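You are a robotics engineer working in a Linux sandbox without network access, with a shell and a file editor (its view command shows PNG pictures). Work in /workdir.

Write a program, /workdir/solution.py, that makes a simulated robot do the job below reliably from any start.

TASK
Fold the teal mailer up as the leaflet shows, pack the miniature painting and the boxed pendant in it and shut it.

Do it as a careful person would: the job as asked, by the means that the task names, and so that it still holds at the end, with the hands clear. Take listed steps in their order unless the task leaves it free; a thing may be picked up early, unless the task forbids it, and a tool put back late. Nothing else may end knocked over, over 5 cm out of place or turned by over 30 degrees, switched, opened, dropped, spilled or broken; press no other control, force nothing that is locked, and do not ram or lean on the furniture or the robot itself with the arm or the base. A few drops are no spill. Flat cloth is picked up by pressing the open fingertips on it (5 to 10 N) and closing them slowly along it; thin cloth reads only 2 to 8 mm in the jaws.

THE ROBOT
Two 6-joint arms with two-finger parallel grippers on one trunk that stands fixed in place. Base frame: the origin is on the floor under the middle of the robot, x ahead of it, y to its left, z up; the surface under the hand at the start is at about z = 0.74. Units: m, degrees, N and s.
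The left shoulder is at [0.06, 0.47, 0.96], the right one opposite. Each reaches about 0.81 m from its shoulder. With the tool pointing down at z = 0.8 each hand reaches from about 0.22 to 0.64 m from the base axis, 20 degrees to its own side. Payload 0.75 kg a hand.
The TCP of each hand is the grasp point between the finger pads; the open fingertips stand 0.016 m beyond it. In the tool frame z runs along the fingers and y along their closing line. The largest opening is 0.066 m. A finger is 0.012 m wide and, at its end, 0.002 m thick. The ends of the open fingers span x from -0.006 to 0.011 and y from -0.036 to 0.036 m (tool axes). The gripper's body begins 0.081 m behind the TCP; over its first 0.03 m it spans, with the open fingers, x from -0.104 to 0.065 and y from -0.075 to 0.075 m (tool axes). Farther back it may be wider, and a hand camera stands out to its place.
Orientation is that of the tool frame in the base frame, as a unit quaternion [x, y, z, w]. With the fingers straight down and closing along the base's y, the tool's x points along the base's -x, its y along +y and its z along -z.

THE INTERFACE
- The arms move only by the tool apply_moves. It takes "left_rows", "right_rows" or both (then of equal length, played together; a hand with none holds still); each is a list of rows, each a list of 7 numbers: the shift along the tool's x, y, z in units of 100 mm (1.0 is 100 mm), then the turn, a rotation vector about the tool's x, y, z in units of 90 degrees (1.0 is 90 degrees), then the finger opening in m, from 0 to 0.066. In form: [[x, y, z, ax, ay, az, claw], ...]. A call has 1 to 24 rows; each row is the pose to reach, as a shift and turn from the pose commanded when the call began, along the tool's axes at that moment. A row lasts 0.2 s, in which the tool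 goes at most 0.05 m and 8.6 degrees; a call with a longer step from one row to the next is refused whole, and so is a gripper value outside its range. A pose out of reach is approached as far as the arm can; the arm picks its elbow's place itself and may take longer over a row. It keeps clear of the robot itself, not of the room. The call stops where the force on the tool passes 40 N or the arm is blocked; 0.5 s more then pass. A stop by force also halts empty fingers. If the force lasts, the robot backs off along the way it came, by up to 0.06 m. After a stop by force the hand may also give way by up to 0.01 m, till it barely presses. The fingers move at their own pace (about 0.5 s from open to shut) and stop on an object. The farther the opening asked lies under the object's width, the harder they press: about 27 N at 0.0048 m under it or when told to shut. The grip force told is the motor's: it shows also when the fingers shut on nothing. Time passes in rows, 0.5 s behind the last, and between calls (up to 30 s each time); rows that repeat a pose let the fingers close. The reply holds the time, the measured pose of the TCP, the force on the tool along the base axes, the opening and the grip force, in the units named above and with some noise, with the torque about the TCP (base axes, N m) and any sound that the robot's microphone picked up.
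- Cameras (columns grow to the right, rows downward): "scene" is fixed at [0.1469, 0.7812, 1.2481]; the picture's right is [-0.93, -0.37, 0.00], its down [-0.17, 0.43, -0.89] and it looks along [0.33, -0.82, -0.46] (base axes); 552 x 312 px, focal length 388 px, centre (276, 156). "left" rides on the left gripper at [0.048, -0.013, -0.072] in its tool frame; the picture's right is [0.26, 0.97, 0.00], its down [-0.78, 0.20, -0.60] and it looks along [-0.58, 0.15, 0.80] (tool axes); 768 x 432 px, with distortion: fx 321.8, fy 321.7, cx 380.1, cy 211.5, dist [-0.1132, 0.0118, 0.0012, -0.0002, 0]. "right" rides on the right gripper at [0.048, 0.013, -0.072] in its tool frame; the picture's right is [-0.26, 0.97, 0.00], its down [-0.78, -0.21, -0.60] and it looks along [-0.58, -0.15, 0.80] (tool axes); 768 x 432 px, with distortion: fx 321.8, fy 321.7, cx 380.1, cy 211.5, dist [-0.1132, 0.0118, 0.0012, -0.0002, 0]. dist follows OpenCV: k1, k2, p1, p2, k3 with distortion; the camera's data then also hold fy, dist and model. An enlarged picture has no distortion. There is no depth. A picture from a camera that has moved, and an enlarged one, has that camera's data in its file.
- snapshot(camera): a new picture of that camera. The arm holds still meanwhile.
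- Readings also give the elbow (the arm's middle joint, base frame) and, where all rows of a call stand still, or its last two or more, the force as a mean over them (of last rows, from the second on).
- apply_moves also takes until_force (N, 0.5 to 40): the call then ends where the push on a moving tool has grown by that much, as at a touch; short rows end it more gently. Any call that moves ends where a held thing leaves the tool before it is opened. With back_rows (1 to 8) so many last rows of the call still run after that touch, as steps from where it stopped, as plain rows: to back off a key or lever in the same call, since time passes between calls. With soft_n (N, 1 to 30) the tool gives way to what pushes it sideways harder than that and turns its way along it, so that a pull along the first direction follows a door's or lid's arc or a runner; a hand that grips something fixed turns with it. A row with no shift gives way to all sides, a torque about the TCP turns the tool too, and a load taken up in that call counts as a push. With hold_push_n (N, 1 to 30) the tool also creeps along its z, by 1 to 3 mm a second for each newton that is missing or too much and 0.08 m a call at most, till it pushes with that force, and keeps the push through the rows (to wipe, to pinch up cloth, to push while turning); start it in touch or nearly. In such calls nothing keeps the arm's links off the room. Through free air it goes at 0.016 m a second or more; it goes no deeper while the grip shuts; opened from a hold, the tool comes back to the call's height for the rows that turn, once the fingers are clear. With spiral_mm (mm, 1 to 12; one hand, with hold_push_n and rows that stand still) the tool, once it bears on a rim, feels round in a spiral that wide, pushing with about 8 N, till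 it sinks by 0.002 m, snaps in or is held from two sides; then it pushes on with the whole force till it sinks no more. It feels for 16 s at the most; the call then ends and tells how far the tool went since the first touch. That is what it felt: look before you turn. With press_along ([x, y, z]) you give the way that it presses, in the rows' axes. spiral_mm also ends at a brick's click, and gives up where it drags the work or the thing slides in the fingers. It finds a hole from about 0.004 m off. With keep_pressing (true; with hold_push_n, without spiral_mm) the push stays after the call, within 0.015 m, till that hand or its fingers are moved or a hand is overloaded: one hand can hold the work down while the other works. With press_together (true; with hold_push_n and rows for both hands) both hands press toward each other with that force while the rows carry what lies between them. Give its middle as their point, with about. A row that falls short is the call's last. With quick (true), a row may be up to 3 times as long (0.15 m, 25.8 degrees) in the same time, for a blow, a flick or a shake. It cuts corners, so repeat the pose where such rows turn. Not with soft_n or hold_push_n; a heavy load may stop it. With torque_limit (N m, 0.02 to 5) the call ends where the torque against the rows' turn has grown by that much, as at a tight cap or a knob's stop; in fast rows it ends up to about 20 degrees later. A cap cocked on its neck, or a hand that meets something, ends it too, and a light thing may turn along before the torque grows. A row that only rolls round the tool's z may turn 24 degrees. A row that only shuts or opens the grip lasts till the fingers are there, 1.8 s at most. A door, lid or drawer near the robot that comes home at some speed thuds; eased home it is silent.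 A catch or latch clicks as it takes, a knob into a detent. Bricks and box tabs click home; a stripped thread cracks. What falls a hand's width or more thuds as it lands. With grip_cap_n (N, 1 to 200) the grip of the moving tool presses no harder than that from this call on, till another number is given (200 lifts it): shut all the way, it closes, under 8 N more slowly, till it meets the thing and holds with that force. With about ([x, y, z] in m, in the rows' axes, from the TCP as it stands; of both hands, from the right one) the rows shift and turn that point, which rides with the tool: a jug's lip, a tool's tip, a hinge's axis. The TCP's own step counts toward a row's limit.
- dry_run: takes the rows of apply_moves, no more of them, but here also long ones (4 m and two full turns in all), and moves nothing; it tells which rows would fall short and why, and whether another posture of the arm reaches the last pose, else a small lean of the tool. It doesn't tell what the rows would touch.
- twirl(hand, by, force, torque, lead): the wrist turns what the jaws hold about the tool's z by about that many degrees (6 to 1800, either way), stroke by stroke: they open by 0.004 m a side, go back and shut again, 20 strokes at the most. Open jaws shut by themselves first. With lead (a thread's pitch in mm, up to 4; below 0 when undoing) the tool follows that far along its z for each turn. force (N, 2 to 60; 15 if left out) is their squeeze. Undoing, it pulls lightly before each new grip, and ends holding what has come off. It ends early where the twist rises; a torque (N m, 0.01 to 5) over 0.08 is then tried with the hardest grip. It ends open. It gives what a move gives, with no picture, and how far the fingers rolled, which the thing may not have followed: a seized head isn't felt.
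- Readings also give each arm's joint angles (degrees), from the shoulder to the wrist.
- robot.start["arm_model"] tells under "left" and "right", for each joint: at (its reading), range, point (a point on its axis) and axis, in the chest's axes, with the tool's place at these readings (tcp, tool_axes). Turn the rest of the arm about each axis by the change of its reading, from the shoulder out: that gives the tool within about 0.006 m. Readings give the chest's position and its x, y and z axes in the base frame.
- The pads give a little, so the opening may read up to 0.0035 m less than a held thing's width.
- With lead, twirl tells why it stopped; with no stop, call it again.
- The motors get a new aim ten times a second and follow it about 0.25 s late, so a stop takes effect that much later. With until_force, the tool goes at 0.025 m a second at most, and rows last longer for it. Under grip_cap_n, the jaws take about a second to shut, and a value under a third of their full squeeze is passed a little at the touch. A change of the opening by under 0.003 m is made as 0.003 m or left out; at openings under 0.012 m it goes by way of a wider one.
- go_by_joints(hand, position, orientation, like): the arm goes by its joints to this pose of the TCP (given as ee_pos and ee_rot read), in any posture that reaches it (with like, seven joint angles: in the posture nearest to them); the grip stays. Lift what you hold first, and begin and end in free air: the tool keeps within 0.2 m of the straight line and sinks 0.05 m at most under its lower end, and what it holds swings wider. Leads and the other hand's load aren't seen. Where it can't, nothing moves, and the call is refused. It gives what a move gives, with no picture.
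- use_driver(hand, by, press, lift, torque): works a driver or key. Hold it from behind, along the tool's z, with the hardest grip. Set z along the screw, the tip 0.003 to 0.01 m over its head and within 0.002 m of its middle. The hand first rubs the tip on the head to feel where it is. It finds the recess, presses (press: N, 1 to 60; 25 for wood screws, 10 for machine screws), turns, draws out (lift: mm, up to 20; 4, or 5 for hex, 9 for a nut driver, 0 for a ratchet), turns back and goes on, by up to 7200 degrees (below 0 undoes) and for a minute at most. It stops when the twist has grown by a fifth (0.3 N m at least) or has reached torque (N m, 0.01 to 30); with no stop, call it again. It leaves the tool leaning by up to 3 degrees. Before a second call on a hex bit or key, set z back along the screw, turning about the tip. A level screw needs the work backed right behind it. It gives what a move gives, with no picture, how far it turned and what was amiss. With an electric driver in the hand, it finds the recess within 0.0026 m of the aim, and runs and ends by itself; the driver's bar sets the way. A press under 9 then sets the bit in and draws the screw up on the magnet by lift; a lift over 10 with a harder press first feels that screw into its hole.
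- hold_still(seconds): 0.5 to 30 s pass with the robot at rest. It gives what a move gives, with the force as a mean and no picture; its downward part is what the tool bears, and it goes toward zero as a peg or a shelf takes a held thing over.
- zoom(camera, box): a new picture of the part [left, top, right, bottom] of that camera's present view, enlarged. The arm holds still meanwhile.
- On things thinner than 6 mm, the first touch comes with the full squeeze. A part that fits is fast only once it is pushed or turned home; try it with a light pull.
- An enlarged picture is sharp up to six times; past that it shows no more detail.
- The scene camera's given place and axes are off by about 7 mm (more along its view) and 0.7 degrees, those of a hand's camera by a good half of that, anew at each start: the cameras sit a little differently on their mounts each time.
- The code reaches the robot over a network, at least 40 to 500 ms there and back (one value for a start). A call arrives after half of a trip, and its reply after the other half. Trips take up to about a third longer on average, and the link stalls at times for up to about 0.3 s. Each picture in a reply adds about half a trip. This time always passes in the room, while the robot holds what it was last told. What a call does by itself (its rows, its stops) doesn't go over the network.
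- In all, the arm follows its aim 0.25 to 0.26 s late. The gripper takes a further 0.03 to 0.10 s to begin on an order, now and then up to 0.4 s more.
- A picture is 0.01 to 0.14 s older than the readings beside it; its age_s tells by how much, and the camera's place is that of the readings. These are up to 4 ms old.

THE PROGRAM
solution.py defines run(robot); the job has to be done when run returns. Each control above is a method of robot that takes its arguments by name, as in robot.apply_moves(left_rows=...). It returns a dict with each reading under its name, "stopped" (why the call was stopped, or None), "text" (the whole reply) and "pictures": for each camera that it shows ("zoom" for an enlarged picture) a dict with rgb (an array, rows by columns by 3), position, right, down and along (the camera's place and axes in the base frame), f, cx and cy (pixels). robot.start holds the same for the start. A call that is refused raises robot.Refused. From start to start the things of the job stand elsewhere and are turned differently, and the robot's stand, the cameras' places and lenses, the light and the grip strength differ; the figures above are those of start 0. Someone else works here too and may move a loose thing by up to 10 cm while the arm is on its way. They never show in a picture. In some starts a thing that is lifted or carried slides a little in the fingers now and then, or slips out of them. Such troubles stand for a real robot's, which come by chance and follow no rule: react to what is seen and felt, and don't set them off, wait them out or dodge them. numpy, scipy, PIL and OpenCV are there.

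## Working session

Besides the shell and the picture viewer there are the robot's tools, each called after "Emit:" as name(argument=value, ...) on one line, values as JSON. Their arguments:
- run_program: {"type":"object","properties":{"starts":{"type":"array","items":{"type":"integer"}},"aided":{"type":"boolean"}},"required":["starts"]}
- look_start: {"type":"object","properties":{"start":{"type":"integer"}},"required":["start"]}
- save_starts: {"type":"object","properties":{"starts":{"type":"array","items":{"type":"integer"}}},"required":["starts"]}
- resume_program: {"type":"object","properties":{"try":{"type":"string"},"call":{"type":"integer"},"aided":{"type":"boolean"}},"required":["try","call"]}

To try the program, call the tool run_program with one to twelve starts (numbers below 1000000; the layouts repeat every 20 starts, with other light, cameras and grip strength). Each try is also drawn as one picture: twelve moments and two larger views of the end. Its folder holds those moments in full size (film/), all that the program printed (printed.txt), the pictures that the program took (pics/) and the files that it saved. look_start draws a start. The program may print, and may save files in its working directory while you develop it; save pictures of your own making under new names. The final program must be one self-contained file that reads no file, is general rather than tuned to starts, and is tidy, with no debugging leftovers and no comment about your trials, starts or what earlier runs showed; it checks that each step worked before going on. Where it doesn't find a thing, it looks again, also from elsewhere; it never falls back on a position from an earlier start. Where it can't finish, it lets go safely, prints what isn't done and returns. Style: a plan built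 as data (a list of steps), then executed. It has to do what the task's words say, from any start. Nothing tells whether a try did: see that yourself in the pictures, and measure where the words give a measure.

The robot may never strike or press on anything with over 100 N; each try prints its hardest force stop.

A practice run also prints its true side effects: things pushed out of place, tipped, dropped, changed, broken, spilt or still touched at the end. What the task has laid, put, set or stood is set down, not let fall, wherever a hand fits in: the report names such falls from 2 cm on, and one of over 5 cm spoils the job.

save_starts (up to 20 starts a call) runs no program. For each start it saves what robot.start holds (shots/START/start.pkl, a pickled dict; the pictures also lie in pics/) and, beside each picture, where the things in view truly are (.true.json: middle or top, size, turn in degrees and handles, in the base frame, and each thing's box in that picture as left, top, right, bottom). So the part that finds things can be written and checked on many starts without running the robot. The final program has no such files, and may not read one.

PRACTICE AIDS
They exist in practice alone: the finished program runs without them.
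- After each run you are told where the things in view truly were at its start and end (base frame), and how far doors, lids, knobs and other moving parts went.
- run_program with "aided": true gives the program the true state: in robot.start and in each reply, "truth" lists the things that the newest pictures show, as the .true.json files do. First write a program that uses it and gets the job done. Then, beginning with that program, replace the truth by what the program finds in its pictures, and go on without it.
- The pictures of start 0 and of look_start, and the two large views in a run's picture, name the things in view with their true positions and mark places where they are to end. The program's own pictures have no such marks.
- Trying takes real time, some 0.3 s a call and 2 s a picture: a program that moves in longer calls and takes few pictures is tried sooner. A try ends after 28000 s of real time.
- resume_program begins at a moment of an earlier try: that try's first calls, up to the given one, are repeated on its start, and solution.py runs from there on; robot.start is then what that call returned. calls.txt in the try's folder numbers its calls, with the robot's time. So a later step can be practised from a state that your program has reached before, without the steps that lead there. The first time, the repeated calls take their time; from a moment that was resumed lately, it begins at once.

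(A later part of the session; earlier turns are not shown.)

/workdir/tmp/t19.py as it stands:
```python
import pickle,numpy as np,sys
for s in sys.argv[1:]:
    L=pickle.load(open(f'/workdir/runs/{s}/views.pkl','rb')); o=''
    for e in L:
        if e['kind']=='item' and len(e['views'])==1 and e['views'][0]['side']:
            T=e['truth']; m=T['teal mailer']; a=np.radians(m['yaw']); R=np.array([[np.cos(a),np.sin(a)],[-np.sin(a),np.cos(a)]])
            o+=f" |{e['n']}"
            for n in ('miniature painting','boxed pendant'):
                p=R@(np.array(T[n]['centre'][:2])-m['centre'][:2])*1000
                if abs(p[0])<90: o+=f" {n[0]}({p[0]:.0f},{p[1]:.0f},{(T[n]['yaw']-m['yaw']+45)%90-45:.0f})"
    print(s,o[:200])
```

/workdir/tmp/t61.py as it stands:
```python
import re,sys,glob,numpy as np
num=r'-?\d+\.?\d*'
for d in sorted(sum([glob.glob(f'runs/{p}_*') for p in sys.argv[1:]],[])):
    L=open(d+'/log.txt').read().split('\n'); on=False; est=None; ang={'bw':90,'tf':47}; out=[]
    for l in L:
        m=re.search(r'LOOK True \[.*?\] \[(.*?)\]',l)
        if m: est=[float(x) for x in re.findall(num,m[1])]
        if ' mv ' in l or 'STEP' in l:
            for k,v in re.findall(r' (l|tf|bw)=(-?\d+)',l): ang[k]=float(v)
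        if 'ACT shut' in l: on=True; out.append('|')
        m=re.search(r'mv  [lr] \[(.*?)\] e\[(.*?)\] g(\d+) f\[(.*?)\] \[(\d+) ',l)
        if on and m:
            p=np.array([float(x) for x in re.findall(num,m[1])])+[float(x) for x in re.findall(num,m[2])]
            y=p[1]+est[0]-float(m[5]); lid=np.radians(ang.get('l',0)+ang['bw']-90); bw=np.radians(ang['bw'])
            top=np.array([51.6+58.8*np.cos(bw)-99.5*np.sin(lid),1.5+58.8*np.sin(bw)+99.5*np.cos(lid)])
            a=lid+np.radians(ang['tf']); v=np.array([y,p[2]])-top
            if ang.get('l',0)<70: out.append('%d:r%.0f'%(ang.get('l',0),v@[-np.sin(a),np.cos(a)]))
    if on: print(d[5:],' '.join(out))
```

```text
truly, at the end (base frame, m): teal mailer middle [0.347, -0.003, 0.741], turned -91.0 degrees; teal mailer right wall top middle [0.345, -0.088, 0.8], turned to 90.7 degrees (shut 90.0, open 0.0); teal mailer left wall top middle [0.348, 0.082, 0.801], turned to 89.9 degrees (shut 90.0, open 0.0); teal mailer right outer wall middle [0.345, -0.092, 0.771], turned to 89.5 degrees (shut 90.0, open 0.0); teal mailer right inner wall middle [0.345, -0.084, 0.772], turned to 88.6 degrees (shut 90.0, open 0.0); teal mailer right lid wing middle [0.346, -0.078, 0.777], turned to 95.1 degrees (shut 90.0, open 0.0); teal mailer left outer wall middle [0.348, 0.085, 0.771], turned to 89.5 degrees (shut 90.0, open 0.0); teal mailer left inner wall middle [0.348, 0.078, 0.772], turned to 89.4 degrees (shut 90.0, open 0.0); teal mailer left lid wing middle [0.349, 0.072, 0.777], turned to 94.9 degrees (shut 90.0, open 0.0); teal mailer lid middle [0.347, -0.003, 0.798], turned to 91.5 degrees (shut 90.0, open 0.0); teal mailer front wall middle [0.295, -0.002, 0.771], turned to 89.3 degrees (shut 90.0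, open 0.0); teal mailer tuck flap middle [0.298, -0.002, 0.77], turned to 88.1 degrees (shut 90.0, open 0.0); teal mailer back wall middle [0.397, -0.004, 0.771], turned to 91.2 degrees (shut 90.0, open 0.0); mailer leaflet middle [0.716, 0.091, 0.873], turned -109.0 degrees
truly, parts that move: teal mailer left wall top turns from 90 (shut) to 0 (open) degrees: -0 at the start, -0 to 94.7 on the way, 89.9 at the end; teal mailer left inner wall turns from 90 (shut) to 0 (open) degrees: -0 at the start, -0.1 to 110.4 on the way, 89.4 at the end; teal mailer left outer wall turns from 90 (shut) to 0 (open) degrees: -0 at the start, -0 to 91.4 on the way, 89.5 at the end; teal mailer right outer wall turns from 90 (shut) to 0 (open) degrees: -0 at the start, -0.1 to 90.5 on the way, 89.5 at the end; teal mailer left back ear turns from 90 (shut) to 0 (open) degrees: 0 at the start, -1.8 to 156.4 on the way, 89.5 at the end; teal mailer right front ear turns from 90 (shut) to 0 (open) degrees: -0 at the start, -22.3 to 159.2 on the way, 89.4 at the end; teal mailer left front ear turns from 90 (shut) to 0 (open) degrees: -0 at the start, -22.3 to 159.7 on the way, 89.4 at the end; teal mailer right wall top turns from 90 (shut) to 0 (open) degrees: -0 at the start, -0 to 98.4 on the way, 90.7 at the end
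step 29, 1536 s, real 1789 s; pack the miniature painting: the miniature painting is not under the hand | pack the miniature painting x3 True

start 73: the program ran to its end; ended at 1273 s after 683 calls; force stops 0; side effects: none; picture: runs/070_start73/film.png
truly, at the start (base frame, m): teal mailer middle [0.329, -0.018, 0.741], turned -59.0 degrees; miniature painting middle [0.327, 0.28, 0.748], turned -91.0 degrees; teal mailer inside top [0.332, -0.015, 0.743], turned -59.0 degrees; boxed pendant middle [0.285, -0.382, 0.749], turned -101.0 degrees; teal mailer left back ear middle [0.341, 0.116, 0.741], turned to 0.0 degrees (shut 90.0, open 0.0); teal mailer right front ear middle [0.316, -0.151, 0.741], turned to -0.0 degrees (shut 90.0, open 0.0); teal mailer left outer wall middle [0.268, 0.083, 0.741], turned to -0.0 degrees (shut 90.0, open 0.0); teal mailer right outer wall middle [0.39, -0.119, 0.741], turned to -0.0 degrees (shut 90.0, open 0.0); teal mailer right wall top middle [0.407, -0.147, 0.741], turned to -0.0 degrees (shut 90.0, open 0.0); teal mailer left wall top middle [0.251, 0.112, 0.741], turned to -0.0 degrees (shut 90.0, open 0.0); teal mailer back wall middle [0.398, 0.024, 0.741], turned to -0.0 degrees (shut 90.0, open 0.0); teal mailer left lid wing middle [0.415, 0.15, 0.741], turned to 0.0 degrees (shut 90.0, open 0.0); teal mailer right inner wall middle [0.423, -0.174, 0.741], turned to -0.0 degrees (shut 90.0, open 0.0); teal mailer front wall middle [0.26, -0.059, 0.741], turned to 0.0 degrees (shut 90.0, open 0.0); teal mailer left inner wall middle [0.234, 0.139, 0.741], turned to -0.0 degrees (shut 90.0, open 0.0); teal mailer lid middle [0.466, 0.065, 0.741], turned to -0.0 degrees (shut 90.0,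 open 0.0)
truly, at the end (base frame, m): teal mailer middle [0.358, -0.003, 0.741], turned -92.0 degrees; teal mailer right wall top middle [0.356, -0.088, 0.8], turned to 90.5 degrees (shut 90.0, open 0.0); teal mailer left wall top middle [0.361, 0.082, 0.801], turned to 89.1 degrees (shut 90.0, open 0.0); teal mailer right outer wall middle [0.355, -0.091, 0.771], turned to 89.5 degrees (shut 90.0, open 0.0); teal mailer right inner wall middle [0.356, -0.084, 0.772], turned to 88.8 degrees (shut 90.0, open 0.0); teal mailer right lid wing middle [0.357, -0.078, 0.777], turned to 93.8 degrees (shut 90.0, open 0.0); teal mailer left outer wall middle [0.361, 0.086, 0.771], turned to 89.5 degrees (shut 90.0, open 0.0); teal mailer left inner wall middle [0.361, 0.079, 0.772], turned to 90.2 degrees (shut 90.0, open 0.0); teal mailer left lid wing middle [0.362, 0.072, 0.777], turned to 94.8 degrees (shut 90.0, open 0.0); teal mailer lid middle [0.359, -0.003, 0.798], turned to 91.5 degrees (shut 90.0, open 0.0); teal mailer front wall middle [0.306, -0.001, 0.771], turned to 89.3 degrees (shut 90.0, open 0.0); teal mailer tuck flap middle [0.309, -0.001, 0.77], turned to 88.1 degrees (shut 90.0, open 0.0); teal mailer back wall middle [0.409, -0.004, 0.771], turned to 91.2 degrees (shut 90.0, open 0.0)
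truly, parts that move: teal mailer left back ear turns from 90 (shut) to 0 (open) degrees: 0 at the start, -9.5 to 159.1 on the way, 89.5 at the end; teal mailer right front ear turns from 90 (shut) to 0 (open) degrees: -0 at the start, -21.2 to 156.1 on the way, 89.4 at the end; teal mailer left outer wall turns from 90 (shut) to 0 (open) degrees: -0 at the start, -0.1 to 91.5 on the way, 89.5 at the end; teal mailer right outer wall turns from 90 (shut) to 0 (open) degrees: -0 at the start, -0.1 to 90.5 on the way, 89.5 at the end; teal mailer right wall top turns from 90 (shut) to 0 (open) degrees: -0 at the start, -0 to 98.7 on the way, 90.5 at the end; teal mailer left wall top turns from 90 (shut) to 0 (open) degrees: -0 at the start, -0 to 92.5 on the way, 89.1 at the end; teal mailer back wall turns from 90 (shut) to 0 (open) degrees: -0 at the start, -0 to 91.3 on the way, 91.2 at the end; teal mailer left lid wing turns from 90 (shut) to 0 (open) degrees: 0 at the start, 0 to 172 on the way, 94.8 at the end
step 29, 1272 s, real 1473 s;

start 77: the program ran to its end; ended at 1186 s after 646 calls; force stops 0; side effects: none; picture: runs/070_start77/film.png
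truly, at the start (base frame, m): teal mailer middle [0.461, 0.16, 0.741], turned -57.0 degrees; miniature painting middle [0.513, 0.411, 0.748], turned -79.0 degrees; teal mailer inside top [0.465, 0.163, 0.743], turned -57.0 degrees; boxed pendant middle [0.481, -0.19, 0.749], turned -57.0 degrees; teal mailer left back ear middle [0.469, 0.294, 0.741], turned to 0.0 degrees (shut 90.0, open 0.0); teal mailer left wall top middle [0.378, 0.286, 0.741], turned to -0.0 degrees (shut 90.0, open 0.0); teal mailer left inner wall middle [0.361, 0.313, 0.741], turned to -0.0 degrees (shut 90.0, open 0.0); teal mailer left outer wall middle [0.397, 0.259, 0.741], turned to -0.0 degrees (shut 90.0, open 0.0); teal mailer left lid wing middle [0.541, 0.331, 0.741], turned to 0.0 degrees (shut 90.0, open 0.0); teal mailer right front ear middle [0.454, 0.027, 0.741], turned to -0.0 degrees (shut 90.0, open 0.0); teal mailer front wall middle [0.394, 0.116, 0.741], turned to 0.0 degrees (shut 90.0, open 0.0); teal mailer back wall middle [0.529, 0.205, 0.741], turned to -0.0 degrees (shut 90.0, open 0.0); teal mailer left front ear middle [0.336, 0.206, 0.741], turned to -0.0 degrees (shut 90.0, open 0.0); teal mailer lid middle [0.595, 0.249, 0.741], turned to -0.0 degrees (shut 90.0, open 0.0); teal mailer right outer wall middle [0.526, 0.062, 0.741], turned to -0.0 degrees (shut 90.0, open 0.0); teal mailer right wall top middle [0.545, 0.034, 0.741], turned to -0.0 degrees (shut 90.0, open 0.0)
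truly, at the end (base frame, m): teal mailer middle [0.359, 0.001, 0.741], turned -88.0 degrees; teal mailer left wall top middle [0.355, 0.086, 0.8], turned to 90.6 degrees (shut 90.0, open 0.0); teal mailer right wall top middle [0.362, -0.084, 0.8], turned to 90.5 degrees (shut 90.0, open 0.0); teal mailer left outer wall middle [0.355, 0.089, 0.771], turned to 89.5 degrees (shut 90.0, open 0.0); teal mailer right outer wall middle [0.362, -0.088, 0.771], turned to 89.5 degrees (shut 90.0, open 0.0); teal mailer left inner wall middle [0.355, 0.082, 0.772], turned to 88.7 degrees (shut 90.0, open 0.0); teal mailer right inner wall middle [0.362, -0.08, 0.772], turned to 88.8 degrees (shut 90.0, open 0.0); teal mailer left lid wing middle [0.357, 0.076, 0.777], turned to 94.6 degrees (shut 90.0, open 0.0); teal mailer right lid wing middle [0.363, -0.074, 0.777], turned to 94.8 degrees (shut 90.0, open 0.0); teal mailer lid middle [0.359, 0.001, 0.798], turned to 91.5 degrees (shut 90.0, open 0.0); teal mailer front wall middle [0.307, -0.001, 0.771], turned to 89.3 degrees (shut 90.0, open 0.0); teal mailer tuck flap middle [0.31, -0.001, 0.77], turned to 88.1 degrees (shut 90.0, open 0.0); teal mailer back wall middle [0.409, 0.003, 0.771], turned to 91.2 degrees (shut 90.0, open 0.0)
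truly, parts that move: teal mailer left back ear turns from 90 (shut) to 0 (open) degrees: 0 at the start, -1.4 to 155 on the way, 89.5 at the end; teal mailer left wall top turns from 90 (shut) to 0 (open) degrees: -0 at the start, -0 to 92.8 on the way, 90.6 at the end; teal mailer left inner wall turns from 90 (shut) to 0 (open) degrees: -0 at the start, -0 to 108.6 on the way, 88.7 at the end; teal mailer left outer wall turns from 90 (shut) to 0 (open) degrees: -0 at the start, -0.1 to 92 on the way, 89.5 at the end; teal mailer left lid wing turns from 90 (shut) to 0 (open) degrees: 0 at the start, -0.1 to 172 on the way, 94.6 at the end; teal mailer right front ear turns from 90 (shut) to 0 (open) degrees: -0 at the start, -14.7 to 157.8 on the way, 89.4 at the end; teal mailer front wall turns from 90 (shut) to 0 (open) degrees: 0 at the start, -0.2 to 141.9 on the way, 89.3 at the end; teal mailer back wall turns from 90 (shut) to 0 (open) degrees: -0 at the start, -0 to 91.4 on the way, 91.2 at the end
step 29, 1185 s, real 1481 s;

start 79: the program ran to its end; ended at 1203 s after 689 calls; force stops 0; side effects: none; picture: runs/070_start79/film.png
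truly, at the start (base frame, m): teal mailer middle [0.341, -0.128, 0.741], turned -63.0 degrees; miniature painting middle [0.376, 0.237, 0.748], turned -84.0 degrees; teal mailer inside top [0.345, -0.126, 0.743], turned -63.0 degrees; boxed pendant middle [0.34, -0.381, 0.749], turned -93.0 degrees; teal mailer right inner wall middle [0.424, -0.291, 0.741], turned to -0.0 degrees (shut 90.0, open 0.0); teal mailer right wall top middle [0.409, -0.262, 0.741], turned to -0.0 degrees (shut 90.0, open 0.0); teal mailer right outer wall middle [0.394, -0.233, 0.741], turned to -0.0 degrees (shut 90.0, open 0.0); teal mailer right front ear middle [0.319, -0.259, 0.741], turned to -0.0 degrees (shut 90.0, open 0.0); teal mailer left wall top middle [0.273, 0.007, 0.741], turned to -0.0 degrees (shut 90.0, open 0.0); teal mailer right back ear middle [0.461, -0.187, 0.741], turned to 0.0 degrees (shut 90.0, open 0.0); teal mailer left inner wall middle [0.258, 0.036, 0.741], turned to -0.0 degrees (shut 90.0, open 0.0); teal mailer left outer wall middle [0.288, -0.022, 0.741], turned to -0.0 degrees (shut 90.0, open 0.0); teal mailer left back ear middle [0.364, 0.004, 0.741], turned to 0.0 degrees (shut 90.0, open 0.0); teal mailer left front ear middle [0.222, -0.068, 0.741], turned to -0.0 degrees (shut 90.0, open 0.0); teal mailer front wall middle [0.269, -0.164, 0.741], turned to 0.0 degrees (shut 90.0, open 0.0); teal mailer left lid wing middle [0.44, 0.033, 0.741], turned to 0.0 degrees (shut 90.0, open 0.0)
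truly, at the end (base frame, m): teal mailer middle [0.358, 0.001, 0.741], turned -91.0 degrees; teal mailer left wall top middle [0.36, 0.086, 0.801], turned to 88.9 degrees (shut 90.0, open 0.0); teal mailer right wall top middle [0.357, -0.085, 0.801], turned to 90.4 degrees (shut 90.0, open 0.0); teal mailer left outer wall middle [0.36, 0.089, 0.771], turned to 89.5 degrees (shut 90.0, open 0.0); teal mailer right outer wall middle [0.357, -0.088, 0.771], turned to 89.5 degrees (shut 90.0, open 0.0); teal mailer left inner wall middle [0.36, 0.082, 0.772], turned to 90.4 degrees (shut 90.0, open 0.0); teal mailer left lid wing middle [0.361, 0.076, 0.777], turned to 94.2 degrees (shut 90.0, open 0.0); teal mailer right inner wall middle [0.357, -0.081, 0.772], turned to 88.9 degrees (shut 90.0, open 0.0); teal mailer right lid wing middle [0.358, -0.075, 0.777], turned to 94.4 degrees (shut 90.0, open 0.0); teal mailer lid middle [0.359, 0.001, 0.798], turned to 91.5 degrees (shut 90.0, open 0.0); teal mailer front wall middle [0.307, 0.002, 0.771], turned to 89.3 degrees (shut 90.0, open 0.0); teal mailer back wall middle [0.409, 0.0, 0.771], turned to 91.2 degrees (shut 90.0, open 0.0)
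truly, parts that move: teal mailer right inner wall turns from 90 (shut) to 0 (open) degrees: -0 at the start, -0.1 to 109.4 on the way, 88.9 at the end; teal mailer right wall top turns from 90 (shut) to 0 (open) degrees: -0 at the start, -0.1 to 98.3 on the way, 90.4 at the end; teal mailer right outer wall turns from 90 (shut) to 0 (open) degrees: -0 at the start, -0.1 to 90.5 on the way, 89.5 at the end; teal mailer right front ear turns from 90 (shut) to 0 (open) degrees: -0 at the start, -18.4 to 156.5 on the way, 89.4 at the end; teal mailer left wall top turns from 90 (shut) to 0 (open) degrees: -0 at the start, -0 to 90.7 on the way, 88.9 at the end; teal mailer right back ear turns from 90 (shut) to 0 (open) degrees: 0 at the start, -10.3 to 157.6 on the way, 89.5 at the end; teal mailer left inner wall turns from 90 (shut) to 0 (open) degrees: -0 at the start, -0 to 110 on the way, 90.4 at the end; teal mailer left outer wall turns from 90 (shut) to 0 (open) degrees: -0 at the start, -0.1 to 92 on the way, 89.5 at the end
step 29, 1202 s, real 1571 s;

start 78: the program ran to its end; ended at 1338 s after 708 calls; force stops 0; side effects: none; picture: runs/070_start78/film.png
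truly, at the start (base frame, m): teal mailer middle [0.396, -0.177, 0.741], turned -100.0 degrees; miniature painting middle [0.389, 0.216, 0.748], turned -91.0 degrees; teal mailer inside top [0.4, -0.177, 0.743], turned -100.0 degrees; boxed pendant middle [0.338, -0.437, 0.749], turned -67.0 degrees; teal mailer right wall top middle [0.369, -0.325, 0.741], turned to -0.0 degrees (shut 90.0, open 0.0); teal mailer right inner wall middle [0.364, -0.357, 0.741], turned to -0.0 degrees (shut 90.0, open 0.0); teal mailer right outer wall middle [0.375, -0.293, 0.741], turned to -0.0 degrees (shut 90.0, open 0.0); teal mailer right back ear middle [0.455, -0.296, 0.741], turned to 0.0 degrees (shut 90.0, open 0.0); teal mailer left inner wall middle [0.428, 0.003, 0.741], turned to -0.0 degrees (shut 90.0, open 0.0); teal mailer left wall top middle [0.423, -0.028, 0.741], turned to -0.0 degrees (shut 90.0, open 0.0); teal mailer right lid wing middle [0.537, -0.302, 0.741], turned to 0.0 degrees (shut 90.0, open 0.0); teal mailer left front ear middle [0.337, -0.057, 0.741], turned to -0.0 degrees (shut 90.0, open 0.0); teal mailer right front ear middle [0.299, -0.268, 0.741], turned to -0.0 degrees (shut 90.0, open 0.0); teal mailer left outer wall middle [0.417, -0.06, 0.741], turned to -0.0 degrees (shut 90.0, open 0.0); teal mailer back wall middle [0.476, -0.191, 0.741], turned to -0.0 degrees (shut 90.0, open 0.0); teal mailer lid middle [0.554, -0.205, 0.741], turned to -0.0 degrees (shut 90.0, open 0.0)
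truly, at the end (base frame, m): teal mailer middle [0.359, -0.005, 0.741], turned -92.0 degrees; teal mailer right wall top middle [0.356, -0.09, 0.8], turned to 90.9 degrees (shut 90.0, open 0.0); teal mailer left wall top middle [0.361, 0.08, 0.8], turned to 91.4 degrees (shut 90.0, open 0.0); teal mailer right outer wall middle [0.356, -0.093, 0.771], turned to 89.5 degrees (shut 90.0, open 0.0); teal mailer left outer wall middle [0.361, 0.084, 0.771], turned to 89.5 degrees (shut 90.0, open 0.0); teal mailer right inner wall middle [0.356, -0.086, 0.772], turned to 88.4 degrees (shut 90.0, open 0.0); teal mailer right lid wing middle [0.358, -0.08, 0.777], turned to 94.5 degrees (shut 90.0, open 0.0); teal mailer left inner wall middle [0.361, 0.076, 0.772], turned to 87.9 degrees (shut 90.0, open 0.0); teal mailer left lid wing middle [0.362, 0.07, 0.777], turned to 94.9 degrees (shut 90.0, open 0.0); teal mailer lid middle [0.359, -0.005, 0.798], turned to 91.5 degrees (shut 90.0, open 0.0); teal mailer front wall middle [0.307, -0.003, 0.771], turned to 89.3 degrees (shut 90.0, open 0.0); teal mailer tuck flap middle [0.31, -0.004, 0.77], turned to 88.1 degrees (shut 90.0, open 0.0); teal mailer back wall middle [0.41, -0.006, 0.771], turned to 91.2 degrees (shut 90.0, open 0.0)
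truly, parts that move: teal mailer right wall top turns from 90 (shut) to 0 (open) degrees: -0 at the start, -0 to 98.3 on the way, 90.9 at the end; teal mailer right inner wall turns from 90 (shut) to 0 (open) degrees: -0 at the start, -0.1 to 108.8 on the way, 88.4 at the end; teal mailer right outer wall turns from 90 (shut) to 0 (open) degrees: -0 at the start, -0.1 to 90.5 on the way, 89.5 at the end; teal mailer right back ear turns from 90 (shut) to 0 (open) degrees: 0 at the start, -8.9 to 157.8 on the way, 89.5 at the end; teal mailer left inner wall turns from 90 (shut) to 0 (open) degrees: -0 at the start, -0 to 109.5 on the way, 87.9 at the end; teal mailer left wall top turns from 90 (shut) to 0 (open) degrees: -0 at the start, -0 to 92.8 on the way, 91.4 at the end; teal mailer right lid wing turns from 90 (shut) to 0 (open) degrees: 0 at the start, 0 to 172 on the way, 94.5 at the end; teal mailer left front ear turns from 90 (shut) to 0 (open) degrees: -0 at the start, -12.7 to 154.4 on the way, 89.4 at the end
step 29, 1337 s, real 1640 s; pack the boxed pendant: the boxed pendant is not under the hand | pack the boxed pendant x3 True

start 75: the program ran to its end; ended at 1241 s after 665 calls; force stops 0; side effects: none; picture: runs/070_start75/film.png
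truly, at the start (base frame, m): teal mailer middle [0.371, 0.002, 0.741], turned -114.0 degrees; miniature painting middle [0.406, 0.273, 0.748], turned -76.0 degrees; teal mailer inside top [0.374, 0.0, 0.743], turned -114.0 degrees; boxed pendant middle [0.386, -0.361, 0.749], turned -99.0 degrees; teal mailer left front ear middle [0.343, 0.132, 0.741], turned to -0.0 degrees (shut 90.0, open 0.0); teal mailer left outer wall middle [0.419, 0.109, 0.741], turned to -0.0 degrees (shut 90.0, open 0.0); teal mailer right wall top middle [0.309, -0.136, 0.741], turned to -0.0 degrees (shut 90.0, open 0.0); teal mailer front wall middle [0.297, 0.035, 0.741], turned to 0.0 degrees (shut 90.0, open 0.0); teal mailer right outer wall middle [0.322, -0.106, 0.741], turned to -0.0 degrees (shut 90.0, open 0.0); teal mailer right inner wall middle [0.295, -0.165, 0.741], turned to -0.0 degrees (shut 90.0, open 0.0); teal mailer left wall top middle [0.433, 0.139, 0.741], turned to -0.0 degrees (shut 90.0, open 0.0); teal mailer right back ear middle [0.399, -0.129, 0.741], turned to 0.0 degrees (shut 90.0, open 0.0); teal mailer left inner wall middle [0.446, 0.168, 0.741], turned to -0.0 degrees (shut 90.0, open 0.0); teal mailer right front ear middle [0.254, -0.063, 0.741], turned to -0.0 degrees (shut 90.0, open 0.0); teal mailer left back ear middle [0.488, 0.067, 0.741], turned to 0.0 degrees (shut 90.0, open 0.0); teal mailer right lid wing middle [0.476, -0.154, 0.741], turned to 0.0 degrees (shut 90.0, open 0.0)
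truly, at the end (base frame, m): teal mailer middle [0.351, -0.002, 0.741], turned -90.0 degrees; teal mailer right wall top middle [0.35, -0.087, 0.8], turned to 91.3 degrees (shut 90.0, open 0.0); teal mailer left wall top middle [0.351, 0.083, 0.801], turned to 89.4 degrees (shut 90.0, open 0.0); teal mailer right outer wall middle [0.35, -0.09, 0.771], turned to 89.5 degrees (shut 90.0, open 0.0); teal mailer left outer wall middle [0.351, 0.087, 0.771], turned to 89.5 degrees (shut 90.0, open 0.0); teal mailer right inner wall middle [0.35, -0.083, 0.772], turned to 88.0 degrees (shut 90.0, open 0.0); teal mailer right lid wing middle [0.351, -0.077, 0.777], turned to 94.1 degrees (shut 90.0, open 0.0); teal mailer left inner wall middle [0.351, 0.08, 0.772], turned to 89.9 degrees (shut 90.0, open 0.0); teal mailer left lid wing middle [0.352, 0.073, 0.777], turned to 94.4 degrees (shut 90.0, open 0.0); teal mailer lid middle [0.351, -0.002, 0.798], turned to 91.5 degrees (shut 90.0, open 0.0); teal mailer front wall middle [0.299, -0.002, 0.771], turned to 89.3 degrees (shut 90.0, open 0.0); teal mailer tuck flap middle [0.302, -0.002, 0.77], turned to 88.1 degrees (shut 90.0, open 0.0); teal mailer back wall middle [0.402, -0.002, 0.771], turned to 91.2 degrees (shut 90.0, open 0.0)
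truly, parts that move: teal mailer left front ear turns from 90 (shut) to 0 (open) degrees: -0 at the start, -18.8 to 160.5 on the way, 89.4 at the end; teal mailer left outer wall turns from 90 (shut) to 0 (open) degrees: -0 at the start, -0.1 to 91.6 on the way, 89.5 at the end; teal mailer right wall top turns from 90 (shut) to 0 (open) degrees: -0 at the start, -0 to 98.4 on the way, 91.3 at the end; teal mailer front wall turns from 90 (shut) to 0 (open) degrees: 0 at the start, 0 to 143.1 on the way, 89.3 at the end; teal mailer right outer wall turns from 90 (shut) to 0 (open) degrees: -0 at the start, -0.1 to 90.5 on the way, 89.5 at the end; teal mailer right inner wall turns from 90 (shut) to 0 (open) degrees: -0 at the start, -0.1 to 108.7 on the way, 88 at the end; teal mailer left wall top turns from 90 (shut) to 0 (open) degrees: -0 at the start, -0 to 92.4 on the way, 89.4 at the end; teal mailer right back ear turns from 90 (shut) to 0 (open) degrees: 0 at the start, -9.9 to 156.9 on the way, 89.5 at the end
step 29, 1240 s, real 1511 s; move the miniature painting out of the way: the miniature painting is not under the hand

start 64: the program ran to its end; ended at 1236 s after 692 calls; force stops 0; side effects: none; picture: runs/070_start64/film.png
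truly, at the start (base frame, m): teal mailer middle [0.333, 0.064, 0.741], turned -120.0 degrees; miniature painting middle [0.298, 0.366, 0.748], turned -100.0 degrees; teal mailer inside top [0.337, 0.062, 0.743], turned -120.0 degrees; boxed pendant middle [0.301, -0.199, 0.749], turned -90.0 degrees; teal mailer left front ear middle [0.319, 0.197, 0.741], turned to -0.0 degrees (shut 90.0, open 0.0); teal mailer left inner wall middle [0.426, 0.222, 0.741], turned to -0.0 degrees (shut 90.0, open 0.0); teal mailer left wall top middle [0.409, 0.194, 0.741], turned to -0.0 degrees (shut 90.0, open 0.0); teal mailer left outer wall middle [0.393, 0.166, 0.741], turned to -0.0 degrees (shut 90.0, open 0.0); teal mailer right wall top middle [0.257, -0.066, 0.741], turned to -0.0 degrees (shut 90.0, open 0.0); teal mailer right outer wall middle [0.273, -0.038, 0.741], turned to -0.0 degrees (shut 90.0, open 0.0); teal mailer right inner wall middle [0.241, -0.093, 0.741], turned to -0.0 degrees (shut 90.0, open 0.0); teal mailer front wall middle [0.264, 0.105, 0.741], turned to 0.0 degrees (shut 90.0, open 0.0); teal mailer left back ear middle [0.456, 0.117, 0.741], turned to 0.0 degrees (shut 90.0, open 0.0); teal mailer right back ear middle [0.347, -0.069, 0.741], turned to 0.0 degrees (shut 90.0, open 0.0); teal mailer right front ear middle [0.21, 0.012, 0.741], turned to -0.0 degrees (shut 90.0, open 0.0); teal mailer right lid wing middle [0.422, -0.102, 0.741], turned to 0.0 degrees (shut 90.0, open 0.0)
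truly, at the end (base frame, m): teal mailer middle [0.348, -0.003, 0.741], turned -90.0 degrees; teal mailer right wall top middle [0.348, -0.088, 0.8], turned to 90.6 degrees (shut 90.0, open 0.0); teal mailer left wall top middle [0.348, 0.082, 0.801], turned to 89.5 degrees (shut 90.0, open 0.0); teal mailer right outer wall middle [0.348, -0.091, 0.771], turned to 89.5 degrees (shut 90.0, open 0.0); teal mailer right inner wall middle [0.348, -0.084, 0.772], turned to 88.7 degrees (shut 90.0, open 0.0); teal mailer right lid wing middle [0.349, -0.078, 0.777], turned to 94.3 degrees (shut 90.0, open 0.0); teal mailer left outer wall middle [0.348, 0.086, 0.771], turned to 89.5 degrees (shut 90.0, open 0.0); teal mailer left inner wall middle [0.348, 0.078, 0.772], turned to 89.8 degrees (shut 90.0, open 0.0); teal mailer left lid wing middle [0.349, 0.073, 0.777], turned to 94.1 degrees (shut 90.0, open 0.0); teal mailer lid middle [0.349, -0.003, 0.798], turned to 91.5 degrees (shut 90.0, open 0.0); teal mailer front wall middle [0.296, -0.003, 0.771], turned to 89.3 degrees (shut 90.0, open 0.0); teal mailer tuck flap middle [0.299, -0.003, 0.77], turned to 88.1 degrees (shut 90.0, open 0.0); teal mailer back wall middle [0.399, -0.003, 0.771], turned to 91.2 degrees (shut 90.0, open 0.0); mailer leaflet middle [0.722, 0.104, 0.873], turned -79.0 degrees
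truly, parts that move: teal mailer left front ear turns from 90 (shut) to 0 (open) degrees: -0 at the start, -17.4 to 155.8 on the way, 89.4 at the end; teal mailer left inner wall turns from 90 (shut) to 0 (open) degrees: -0 at the start, -0 to 110.3 on the way, 89.8 at the end; teal mailer left wall top turns from 90 (shut) to 0 (open) degrees: -0 at the start, -0 to 91.2 on the way, 89.5 at the end; teal mailer left outer wall turns from 90 (shut) to 0 (open) degrees: -0 at the start, -0.1 to 91.7 on the way, 89.5 at the end; teal mailer right wall top turns from 90 (shut) to 0 (open) degrees: -0 at the start, -0 to 98.3 on the way, 90.6 at the end; teal mailer right outer wall turns from 90 (shut) to 0 (open) degrees: -0 at the start, -0.1 to 90.5 on the way, 89.5 at the end; teal mailer right inner wall turns from 90 (shut) to 0 (open) degrees: -0 at the start, -0.1 to 109.8 on the way, 88.7 at the end; teal mailer front wall turns from 90 (shut) to 0 (open) degrees: 0 at the start, 0 to 142.6 on the way, 89.3 at the end
step 29, 1236 s, real 1515 s;
```

```bash
cd /workdir
python3 tmp/t19.py 070 2>&1 | cut -c1-200; python3 tmp/t61.py 070 | cut -c1-200; grep -c '!!' runs/070_*/log.txt | tr '\n' ' '; grep -h "NOTE" runs/070_*/log.txt | sed 's/^ *[0-9]* *[0-9]* NOTE //; s/[0-9.]\+/N/g' | cut -c1-150 | sort | uniq -c | sort -rn | head
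```

```text
Traceback (most recent call last):
  File "/workdir/tmp/t19.py", line 3, in <module>
    L=pickle.load(open(f'/workdir/runs/{s}/views.pkl','rb')); o=''
                  ~~~~^^^^^^^^^^^^^^^^^^^^^^^^^^^^^^^^^^^^^
FileNotFoundError: [Errno 2] No such file or directory: '/workdir/runs/070/views.pkl'
070_start60 | 4:r42 6:r40 8:r40 8:r40 12:r43 16:r42 28:r41 39:r41 51:r37 55:r37 60:r36 64:r34 67:r31
070_start61 | 8:r39 10:r37 13:r38 13:r38 13:r41 21:r38 31:r37 40:r39 49:r38 55:r36 62:r33 66:r31 69:r29
070_start62 | 9:r45 11:r42 13:r43 13:r42 13:r44 19:r42 31:r40 41:r40 48:r38 57:r35 62:r33 65:r31 68:r30
070_start64 | 4:r38 7:r34 10:r34 10:r33 13:r37 20:r37 30:r37 39:r38 49:r37 57:r34 61:r35 65:r32 68:r31
070_start65 | 8:r33 11:r31 15:r30 15:r31 17:r33 21:r37 31:r37 39:r38 48:r38 58:r34 62:r34 65:r32 69:r29
070_start67 | 5:r43 8:r41 9:r42 9:r42 13:r46 18:r44 29:r44 40:r42 48:r40 56:r37 60:r36 62:r34
070_start70 | 6:r33 7:r31 10:r31 10:r32 14:r33 21:r33 31:r34 41:r34 52:r34 56:r34 61:r34 67:r31
070_start73 | 4:r38 6:r35 10:r34 10:r36 13:r39 18:r39 30:r39 40:r38 51:r36 55:r36 60:r34 65:r31
070_start75 | 8:r42 11:r37 14:r37 14:r36 16:r38 21:r39 32:r37 40:r39 52:r36 56:r35 62:r34 68:r29
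070_start77 | 5:r36 7:r35 10:r35 10:r35 14:r38 18:r39 29:r40 40:r40 44:r41 60:r35 63:r33 63:r35 67:r31
070_start78 | 5:r44 8:r41 10:r41 10:r42 12:r45 18:r45 30:r42 40:r41 52:r38 56:r37 61:r36 64:r33 68:r30
070_start79 | 4:r39 7:r36 10:r36 10:r36 14:r41 20:r40 30:r40 37:r42 49:r39 55:r37 59:r36 64:r33 67:r31
runs/070_start60/log.txt:0 runs/070_start61/log.txt:1 runs/070_start62/log.txt:7 runs/070_start64/log.txt:3 runs/070_start65/log.txt:0 runs/070_start67/log.txt:0 runs/070_start70/log.txt:7 runs/070_start73/log.txt:1 runs/070_start75/log.txt:1 runs/070_start77/log.txt:0 runs/070_start78/log.txt:10 runs/070_start79/log.txt:3      24 ['heard: click']
     15 ['stopped in row N (right hand): the held thing left the tool; the commanded pose is now the measured one']
```

```bash
cd /workdir; grep -A26 "ACT pack the boxed" runs/070_start60/log.txt | cut -c1-190 | head -48
```

```text
 572  1099 ACT pack the boxed pendant
 573  1104   mv  r [320.   6. 110.] e[-3.3 -1.2 -0.8] g66 [354 -1 -92] 
 575  1104 ITEM boxed pendant True ['103/104', '100/102'] [ 351.6 -316.6  -17. ] (array([ 349., -319.,  749.]), -107.0, 0)
 576  1106   mv  r [318.   5.  45.] e[-1.1  1.2  0.7] g66 [354 -1 -92] 
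 578  1106 ITEM boxed pendant True ['93/104', '100/102'] [ 351.4 -316.8  -17. ] (array([ 349., -319.,  749.]), -107.0, 0)
 579  1108   mv  r [318.   5.  30.] e[ 0.8 -0.4  0.3] g66 [354 -1 -92] 
 580  1109   mv  r [318.   5.   6.] e[ 2.  -1.  -0.3] g66 [354 -1 -92] 
 581  1111   mv  r [318.   5.   6.] e[ 1.7 -0.5 -0.6] g51 [354 -1 -92] 
 582  1113 NOTE ['stopped in row 5 (right hand): the held thing left the tool; the commanded pose is now the measured one']
 582  1113   mv  r [318.   6.  76.] e[0. 0. 0.] g32 [354 -1 -92] 
 582  1113 TROUBLE pack the boxed pendant: the boxed pendant slipped out of the fingers
 583  1114   mv  r [318.   6.  76.] e[0.2 0.6 0.5] g12 [354 -1 -92] 
 584  1116   mv  r [318.   6.  76.] e[0.2 0.8 0.9] g62 [354 -1 -92] 
 585  1118   mv  r [312. -15. 142.] e[ 0.5 -0.8 -1.9] g62 [354 -1 -92] 
 586  1122   mv  r [202. -30. 170.] e[ 1.  -1.6 -2.8] g66 [354 -1 -92] 
 589  1122 LOOK True ['273/291', '258/274', '227/268'] [355.1   1.6 -91.5]  off [1.1 2.6 0.5] lwt 92/90 liw 87/90 llw 99/95
 590  1122 ITEM boxed pendant True ['0/67'] [ 353.8 -335.6  -16.6] (array([ 350., -318.,  749.]), -106.0, 0)
 590  1122 ACT pack the boxed pendant
 591  1128   mv  r [318.   6. 110.] e[-1.3  0.2  0.4] g66 [354 -1 -92] 
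 593  1128 ITEM boxed pendant True ['103/104', '101/103'] [ 352.7 -315.9  -16.4] (array([ 350., -318.,  749.]), -106.0, 0)
 594  1129   mv  r [317.   6.  45.] e[0.3 0.4 1. ] g66 [354 -1 -92] 
 596  1129 ITEM boxed pendant True ['92/104', '101/103'] [ 352.5 -315.9  -16.4] (array([ 350., -318.,  749.]), -106.0, 0)
 597  1131   mv  r [317.   6.  30.] e[1.1 0.4 0.6] g66 [354 -1 -92] 
 598  1132   mv  r [317.   6.   6.] e[ 0.8 -0.6 -0.2] g66 [354 -1 -92] 
 599  1134   mv  r [317.   6.   6.] e[-0.1  0.4 -0.3] g51 [354 -1 -92] 
 600  1136   mv  r [317.   6.  76.] e[ 1.  -1.2 -0.2] g51 [354 -1 -92] 
 601  1138   mv  r [130. -60.  95.] e[ 1.6 -2.6 -1.1] g51 [354 -1 -92] 
 603  1138 LOOK True ['270/285', '257/271'] [355.5   0.4 -91.4]  off [1.5 1.4 0.6] lwt 92/90 llw 99/95
 604  1140   mv  r [ 35. -30.  93.] e[ 1.2 -2.3 -1. ] g51 b[ 38. -31.  85.] [354 -1 -92] 
 605  1141   mv  r [35. -6. 79.] e[2.1 4.6 1.1] g51 b[39.  0. 73.] [354 -1 -92] 
 606  1143   mv  r [35.  2. 23.] e[-1.5 -1.3 -0.2] g51 b[35.  1. 16.] [354 -1 -92] 
 607  1144   mv  r [35.  2. 11.] e[-4.   0.8  9.1] g51 b[35.  2. 14.] [356 1 -92] 
 608  1147   mv  r [35.  2. 11.] e[-3.1  0.1  1.5] g56 b[35.  2. 11.] [356 2 -91] 
 609  1149   mv  r [ 35. -25.  95.] e[-0.2 -4.7 -1.3] g56 [356 1 -91] 
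 610  1150   mv  r [ 15. -24. 116.] e[-0.5 -2.  -1.1] g66 [356 1 -91] 
 611  1150 ITEM boxed pendant True ['100/104'] [357.5 -33.  -90.3] (array([357., -35., 752.]), -90.0, 0)
 612  1152   mv  r [100. -50. 140.] e[-0.5  0.9 -1.4] g66 [356 1 -91] 
 613  1157   mv  r [201. -31. 170.] e[-1.1 -0.9 -1.1] g66 [356 1 -91] 
 616  1157 LOOK True ['265/292', '255/266', '246/275'] [356.9   3.9 -90.6]  off [0.9 2.9 0.4] lwt 92/90 liw 87/90 llw 99/95
 616  1157 STEP 27 pack the boxed pendant True x2 [356 1 -91] bw=90 fw=90 lbe=89 lfe=89 liw=90 llw=95 low=90 lwt=90 rbe=89 rfe=89 riw=89 rlw=95 row=90 rwt=90
 616  1157 ACT bend the tuck flap
 618  1168   mv  l [170.  70. 100.] e[-0.7 -2.9 -1.5] g0 [356 1 -91] 
 619  1169   mv  l [100.  85.  55.] e[-2.4 -2.1  0.2] g0 [356 1 -91] 
 621  1169 LOOK True ['278/293', '235/261'] [357.    4.  -90.7]  off [1.  3.  0.4] lwt 92/90 liw 87/90 llw 100/95 rlw 98/95
```

```bash
cd /workdir; python3 tmp/t19.py $(cd runs; ls -d 070_*) 2>&1 | cut -c1-200; for s in 62 70 78; do grep '!!' runs/070_start$s/log.txt | cut -c1-190 | head -4; done
```

```text
070_start60  |566 m(-33,1,1) |611 m(-34,0,1) b(36,2,1)
070_start61  |612 m(-33,3,1) |646 m(-34,2,1) b(35,4,0)
070_start62  |636 m(-36,-0,2) |670 m(-36,0,2) b(36,1,-1)
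070_start64  |602 m(-34,2,-1) |630 m(-35,2,-1) b(35,2,0)
070_start65  |615 m(-36,-1,0) |643 m(-38,-1,0) b(37,-0,-1)
070_start67  |550 m(-33,2,-2) |577 m(-34,2,-2) b(34,3,2)
070_start70  |655 m(-33,3,0) |683 m(-33,4,0) b(34,1,1)
070_start73  |576 m(-36,3,1) |605 m(-36,2,1) b(31,6,0)
070_start75  |569 m(-35,1,-2) |602 m(-36,0,-2) b(34,2,-1)
070_start77  |556 m(-35,0,1) |584 m(-36,0,0) b(33,6,1)
070_start78  |582 m(-31,-1,-1) |646 m(-35,-2,-1) b(32,5,0)
070_start79  |598 m(-35,3,0) |626 m(-35,2,0) b(34,7,1)
 376   728 LOOK True ['210/217', '201/205'] [369.4   6.8 -87.5] bw=71 lbe=105 off [-1.6 -1.2  0.5] lbe 105/95!!
 386   756 LOOK True ['230/237', '222/226'] [369.9   7.  -87.4] fw=76 lfe=83 off [-1.1 -2.   0.6] lfe 83/92!! lbe 104/95
 402   781 LOOK True ['215/222', '216/221'] [369.9   6.5 -87.5] lwt=8 liw=8 off [-1.1 -2.5  0.5] lfe 82/92!! lbe 102/95
 410   794 LOOK True ['233/255', '195/215'] [370.2   6.6 -87.4] fw=86 off [-0.8 -2.4  0.6] lfe 82/92!! lbe 103/95
 346   751 LOOK True ['275/333', '231/234'] [368.8   3.7 -88.4] bw=70 lbe=104 off [6.8 1.7 0.6] lbe 104/92!!
 356   782 LOOK True ['283/341', '245/252'] [368.9   3.9 -88.4] fw=77 lfe=97 off [6.9 1.9 0.6] lbe 104/92!!
 372   810 LOOK True ['266/333', '243/249'] [368.9   3.7 -88.4] lwt=8 liw=9 off [ 6.9  0.7 -0.4] lbe 104/92!!
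 380   825 LOOK True ['268/321', '222/253'] [368.8   3.9 -88.4] fw=86 off [6.8 0.9 0.6] lbe 104/92!!
 276   552 LOOK True ['213/283', '251/287'] [366.2  -1.8 -89.9] bw=72 rbe=103 off [-4.8  2.2  0.1] rbe 103/93!!
 286   582 LOOK True ['247/275', '249/258'] [366.6  -1.5 -89.9] fw=90 rfe=111 off [-4.4  2.5  0.1] fw 90/76!! rfe 111/93!! rbe 103/93!!
 311   632 LOOK True ['291/300', '215/222'] [366.6  -1.3 -90. ] bw=69 lbe=105 off [-3.4  2.7 -0. ] lbe 105/92!! rbe 96/93
 321   662 LOOK True ['272/291', '235/244'] [366.5  -1.5 -90. ] fw=75 lfe=83 off [-3.5  2.5  0. ] lfe 83/91 lbe 104/92!! rbe 96/93
```

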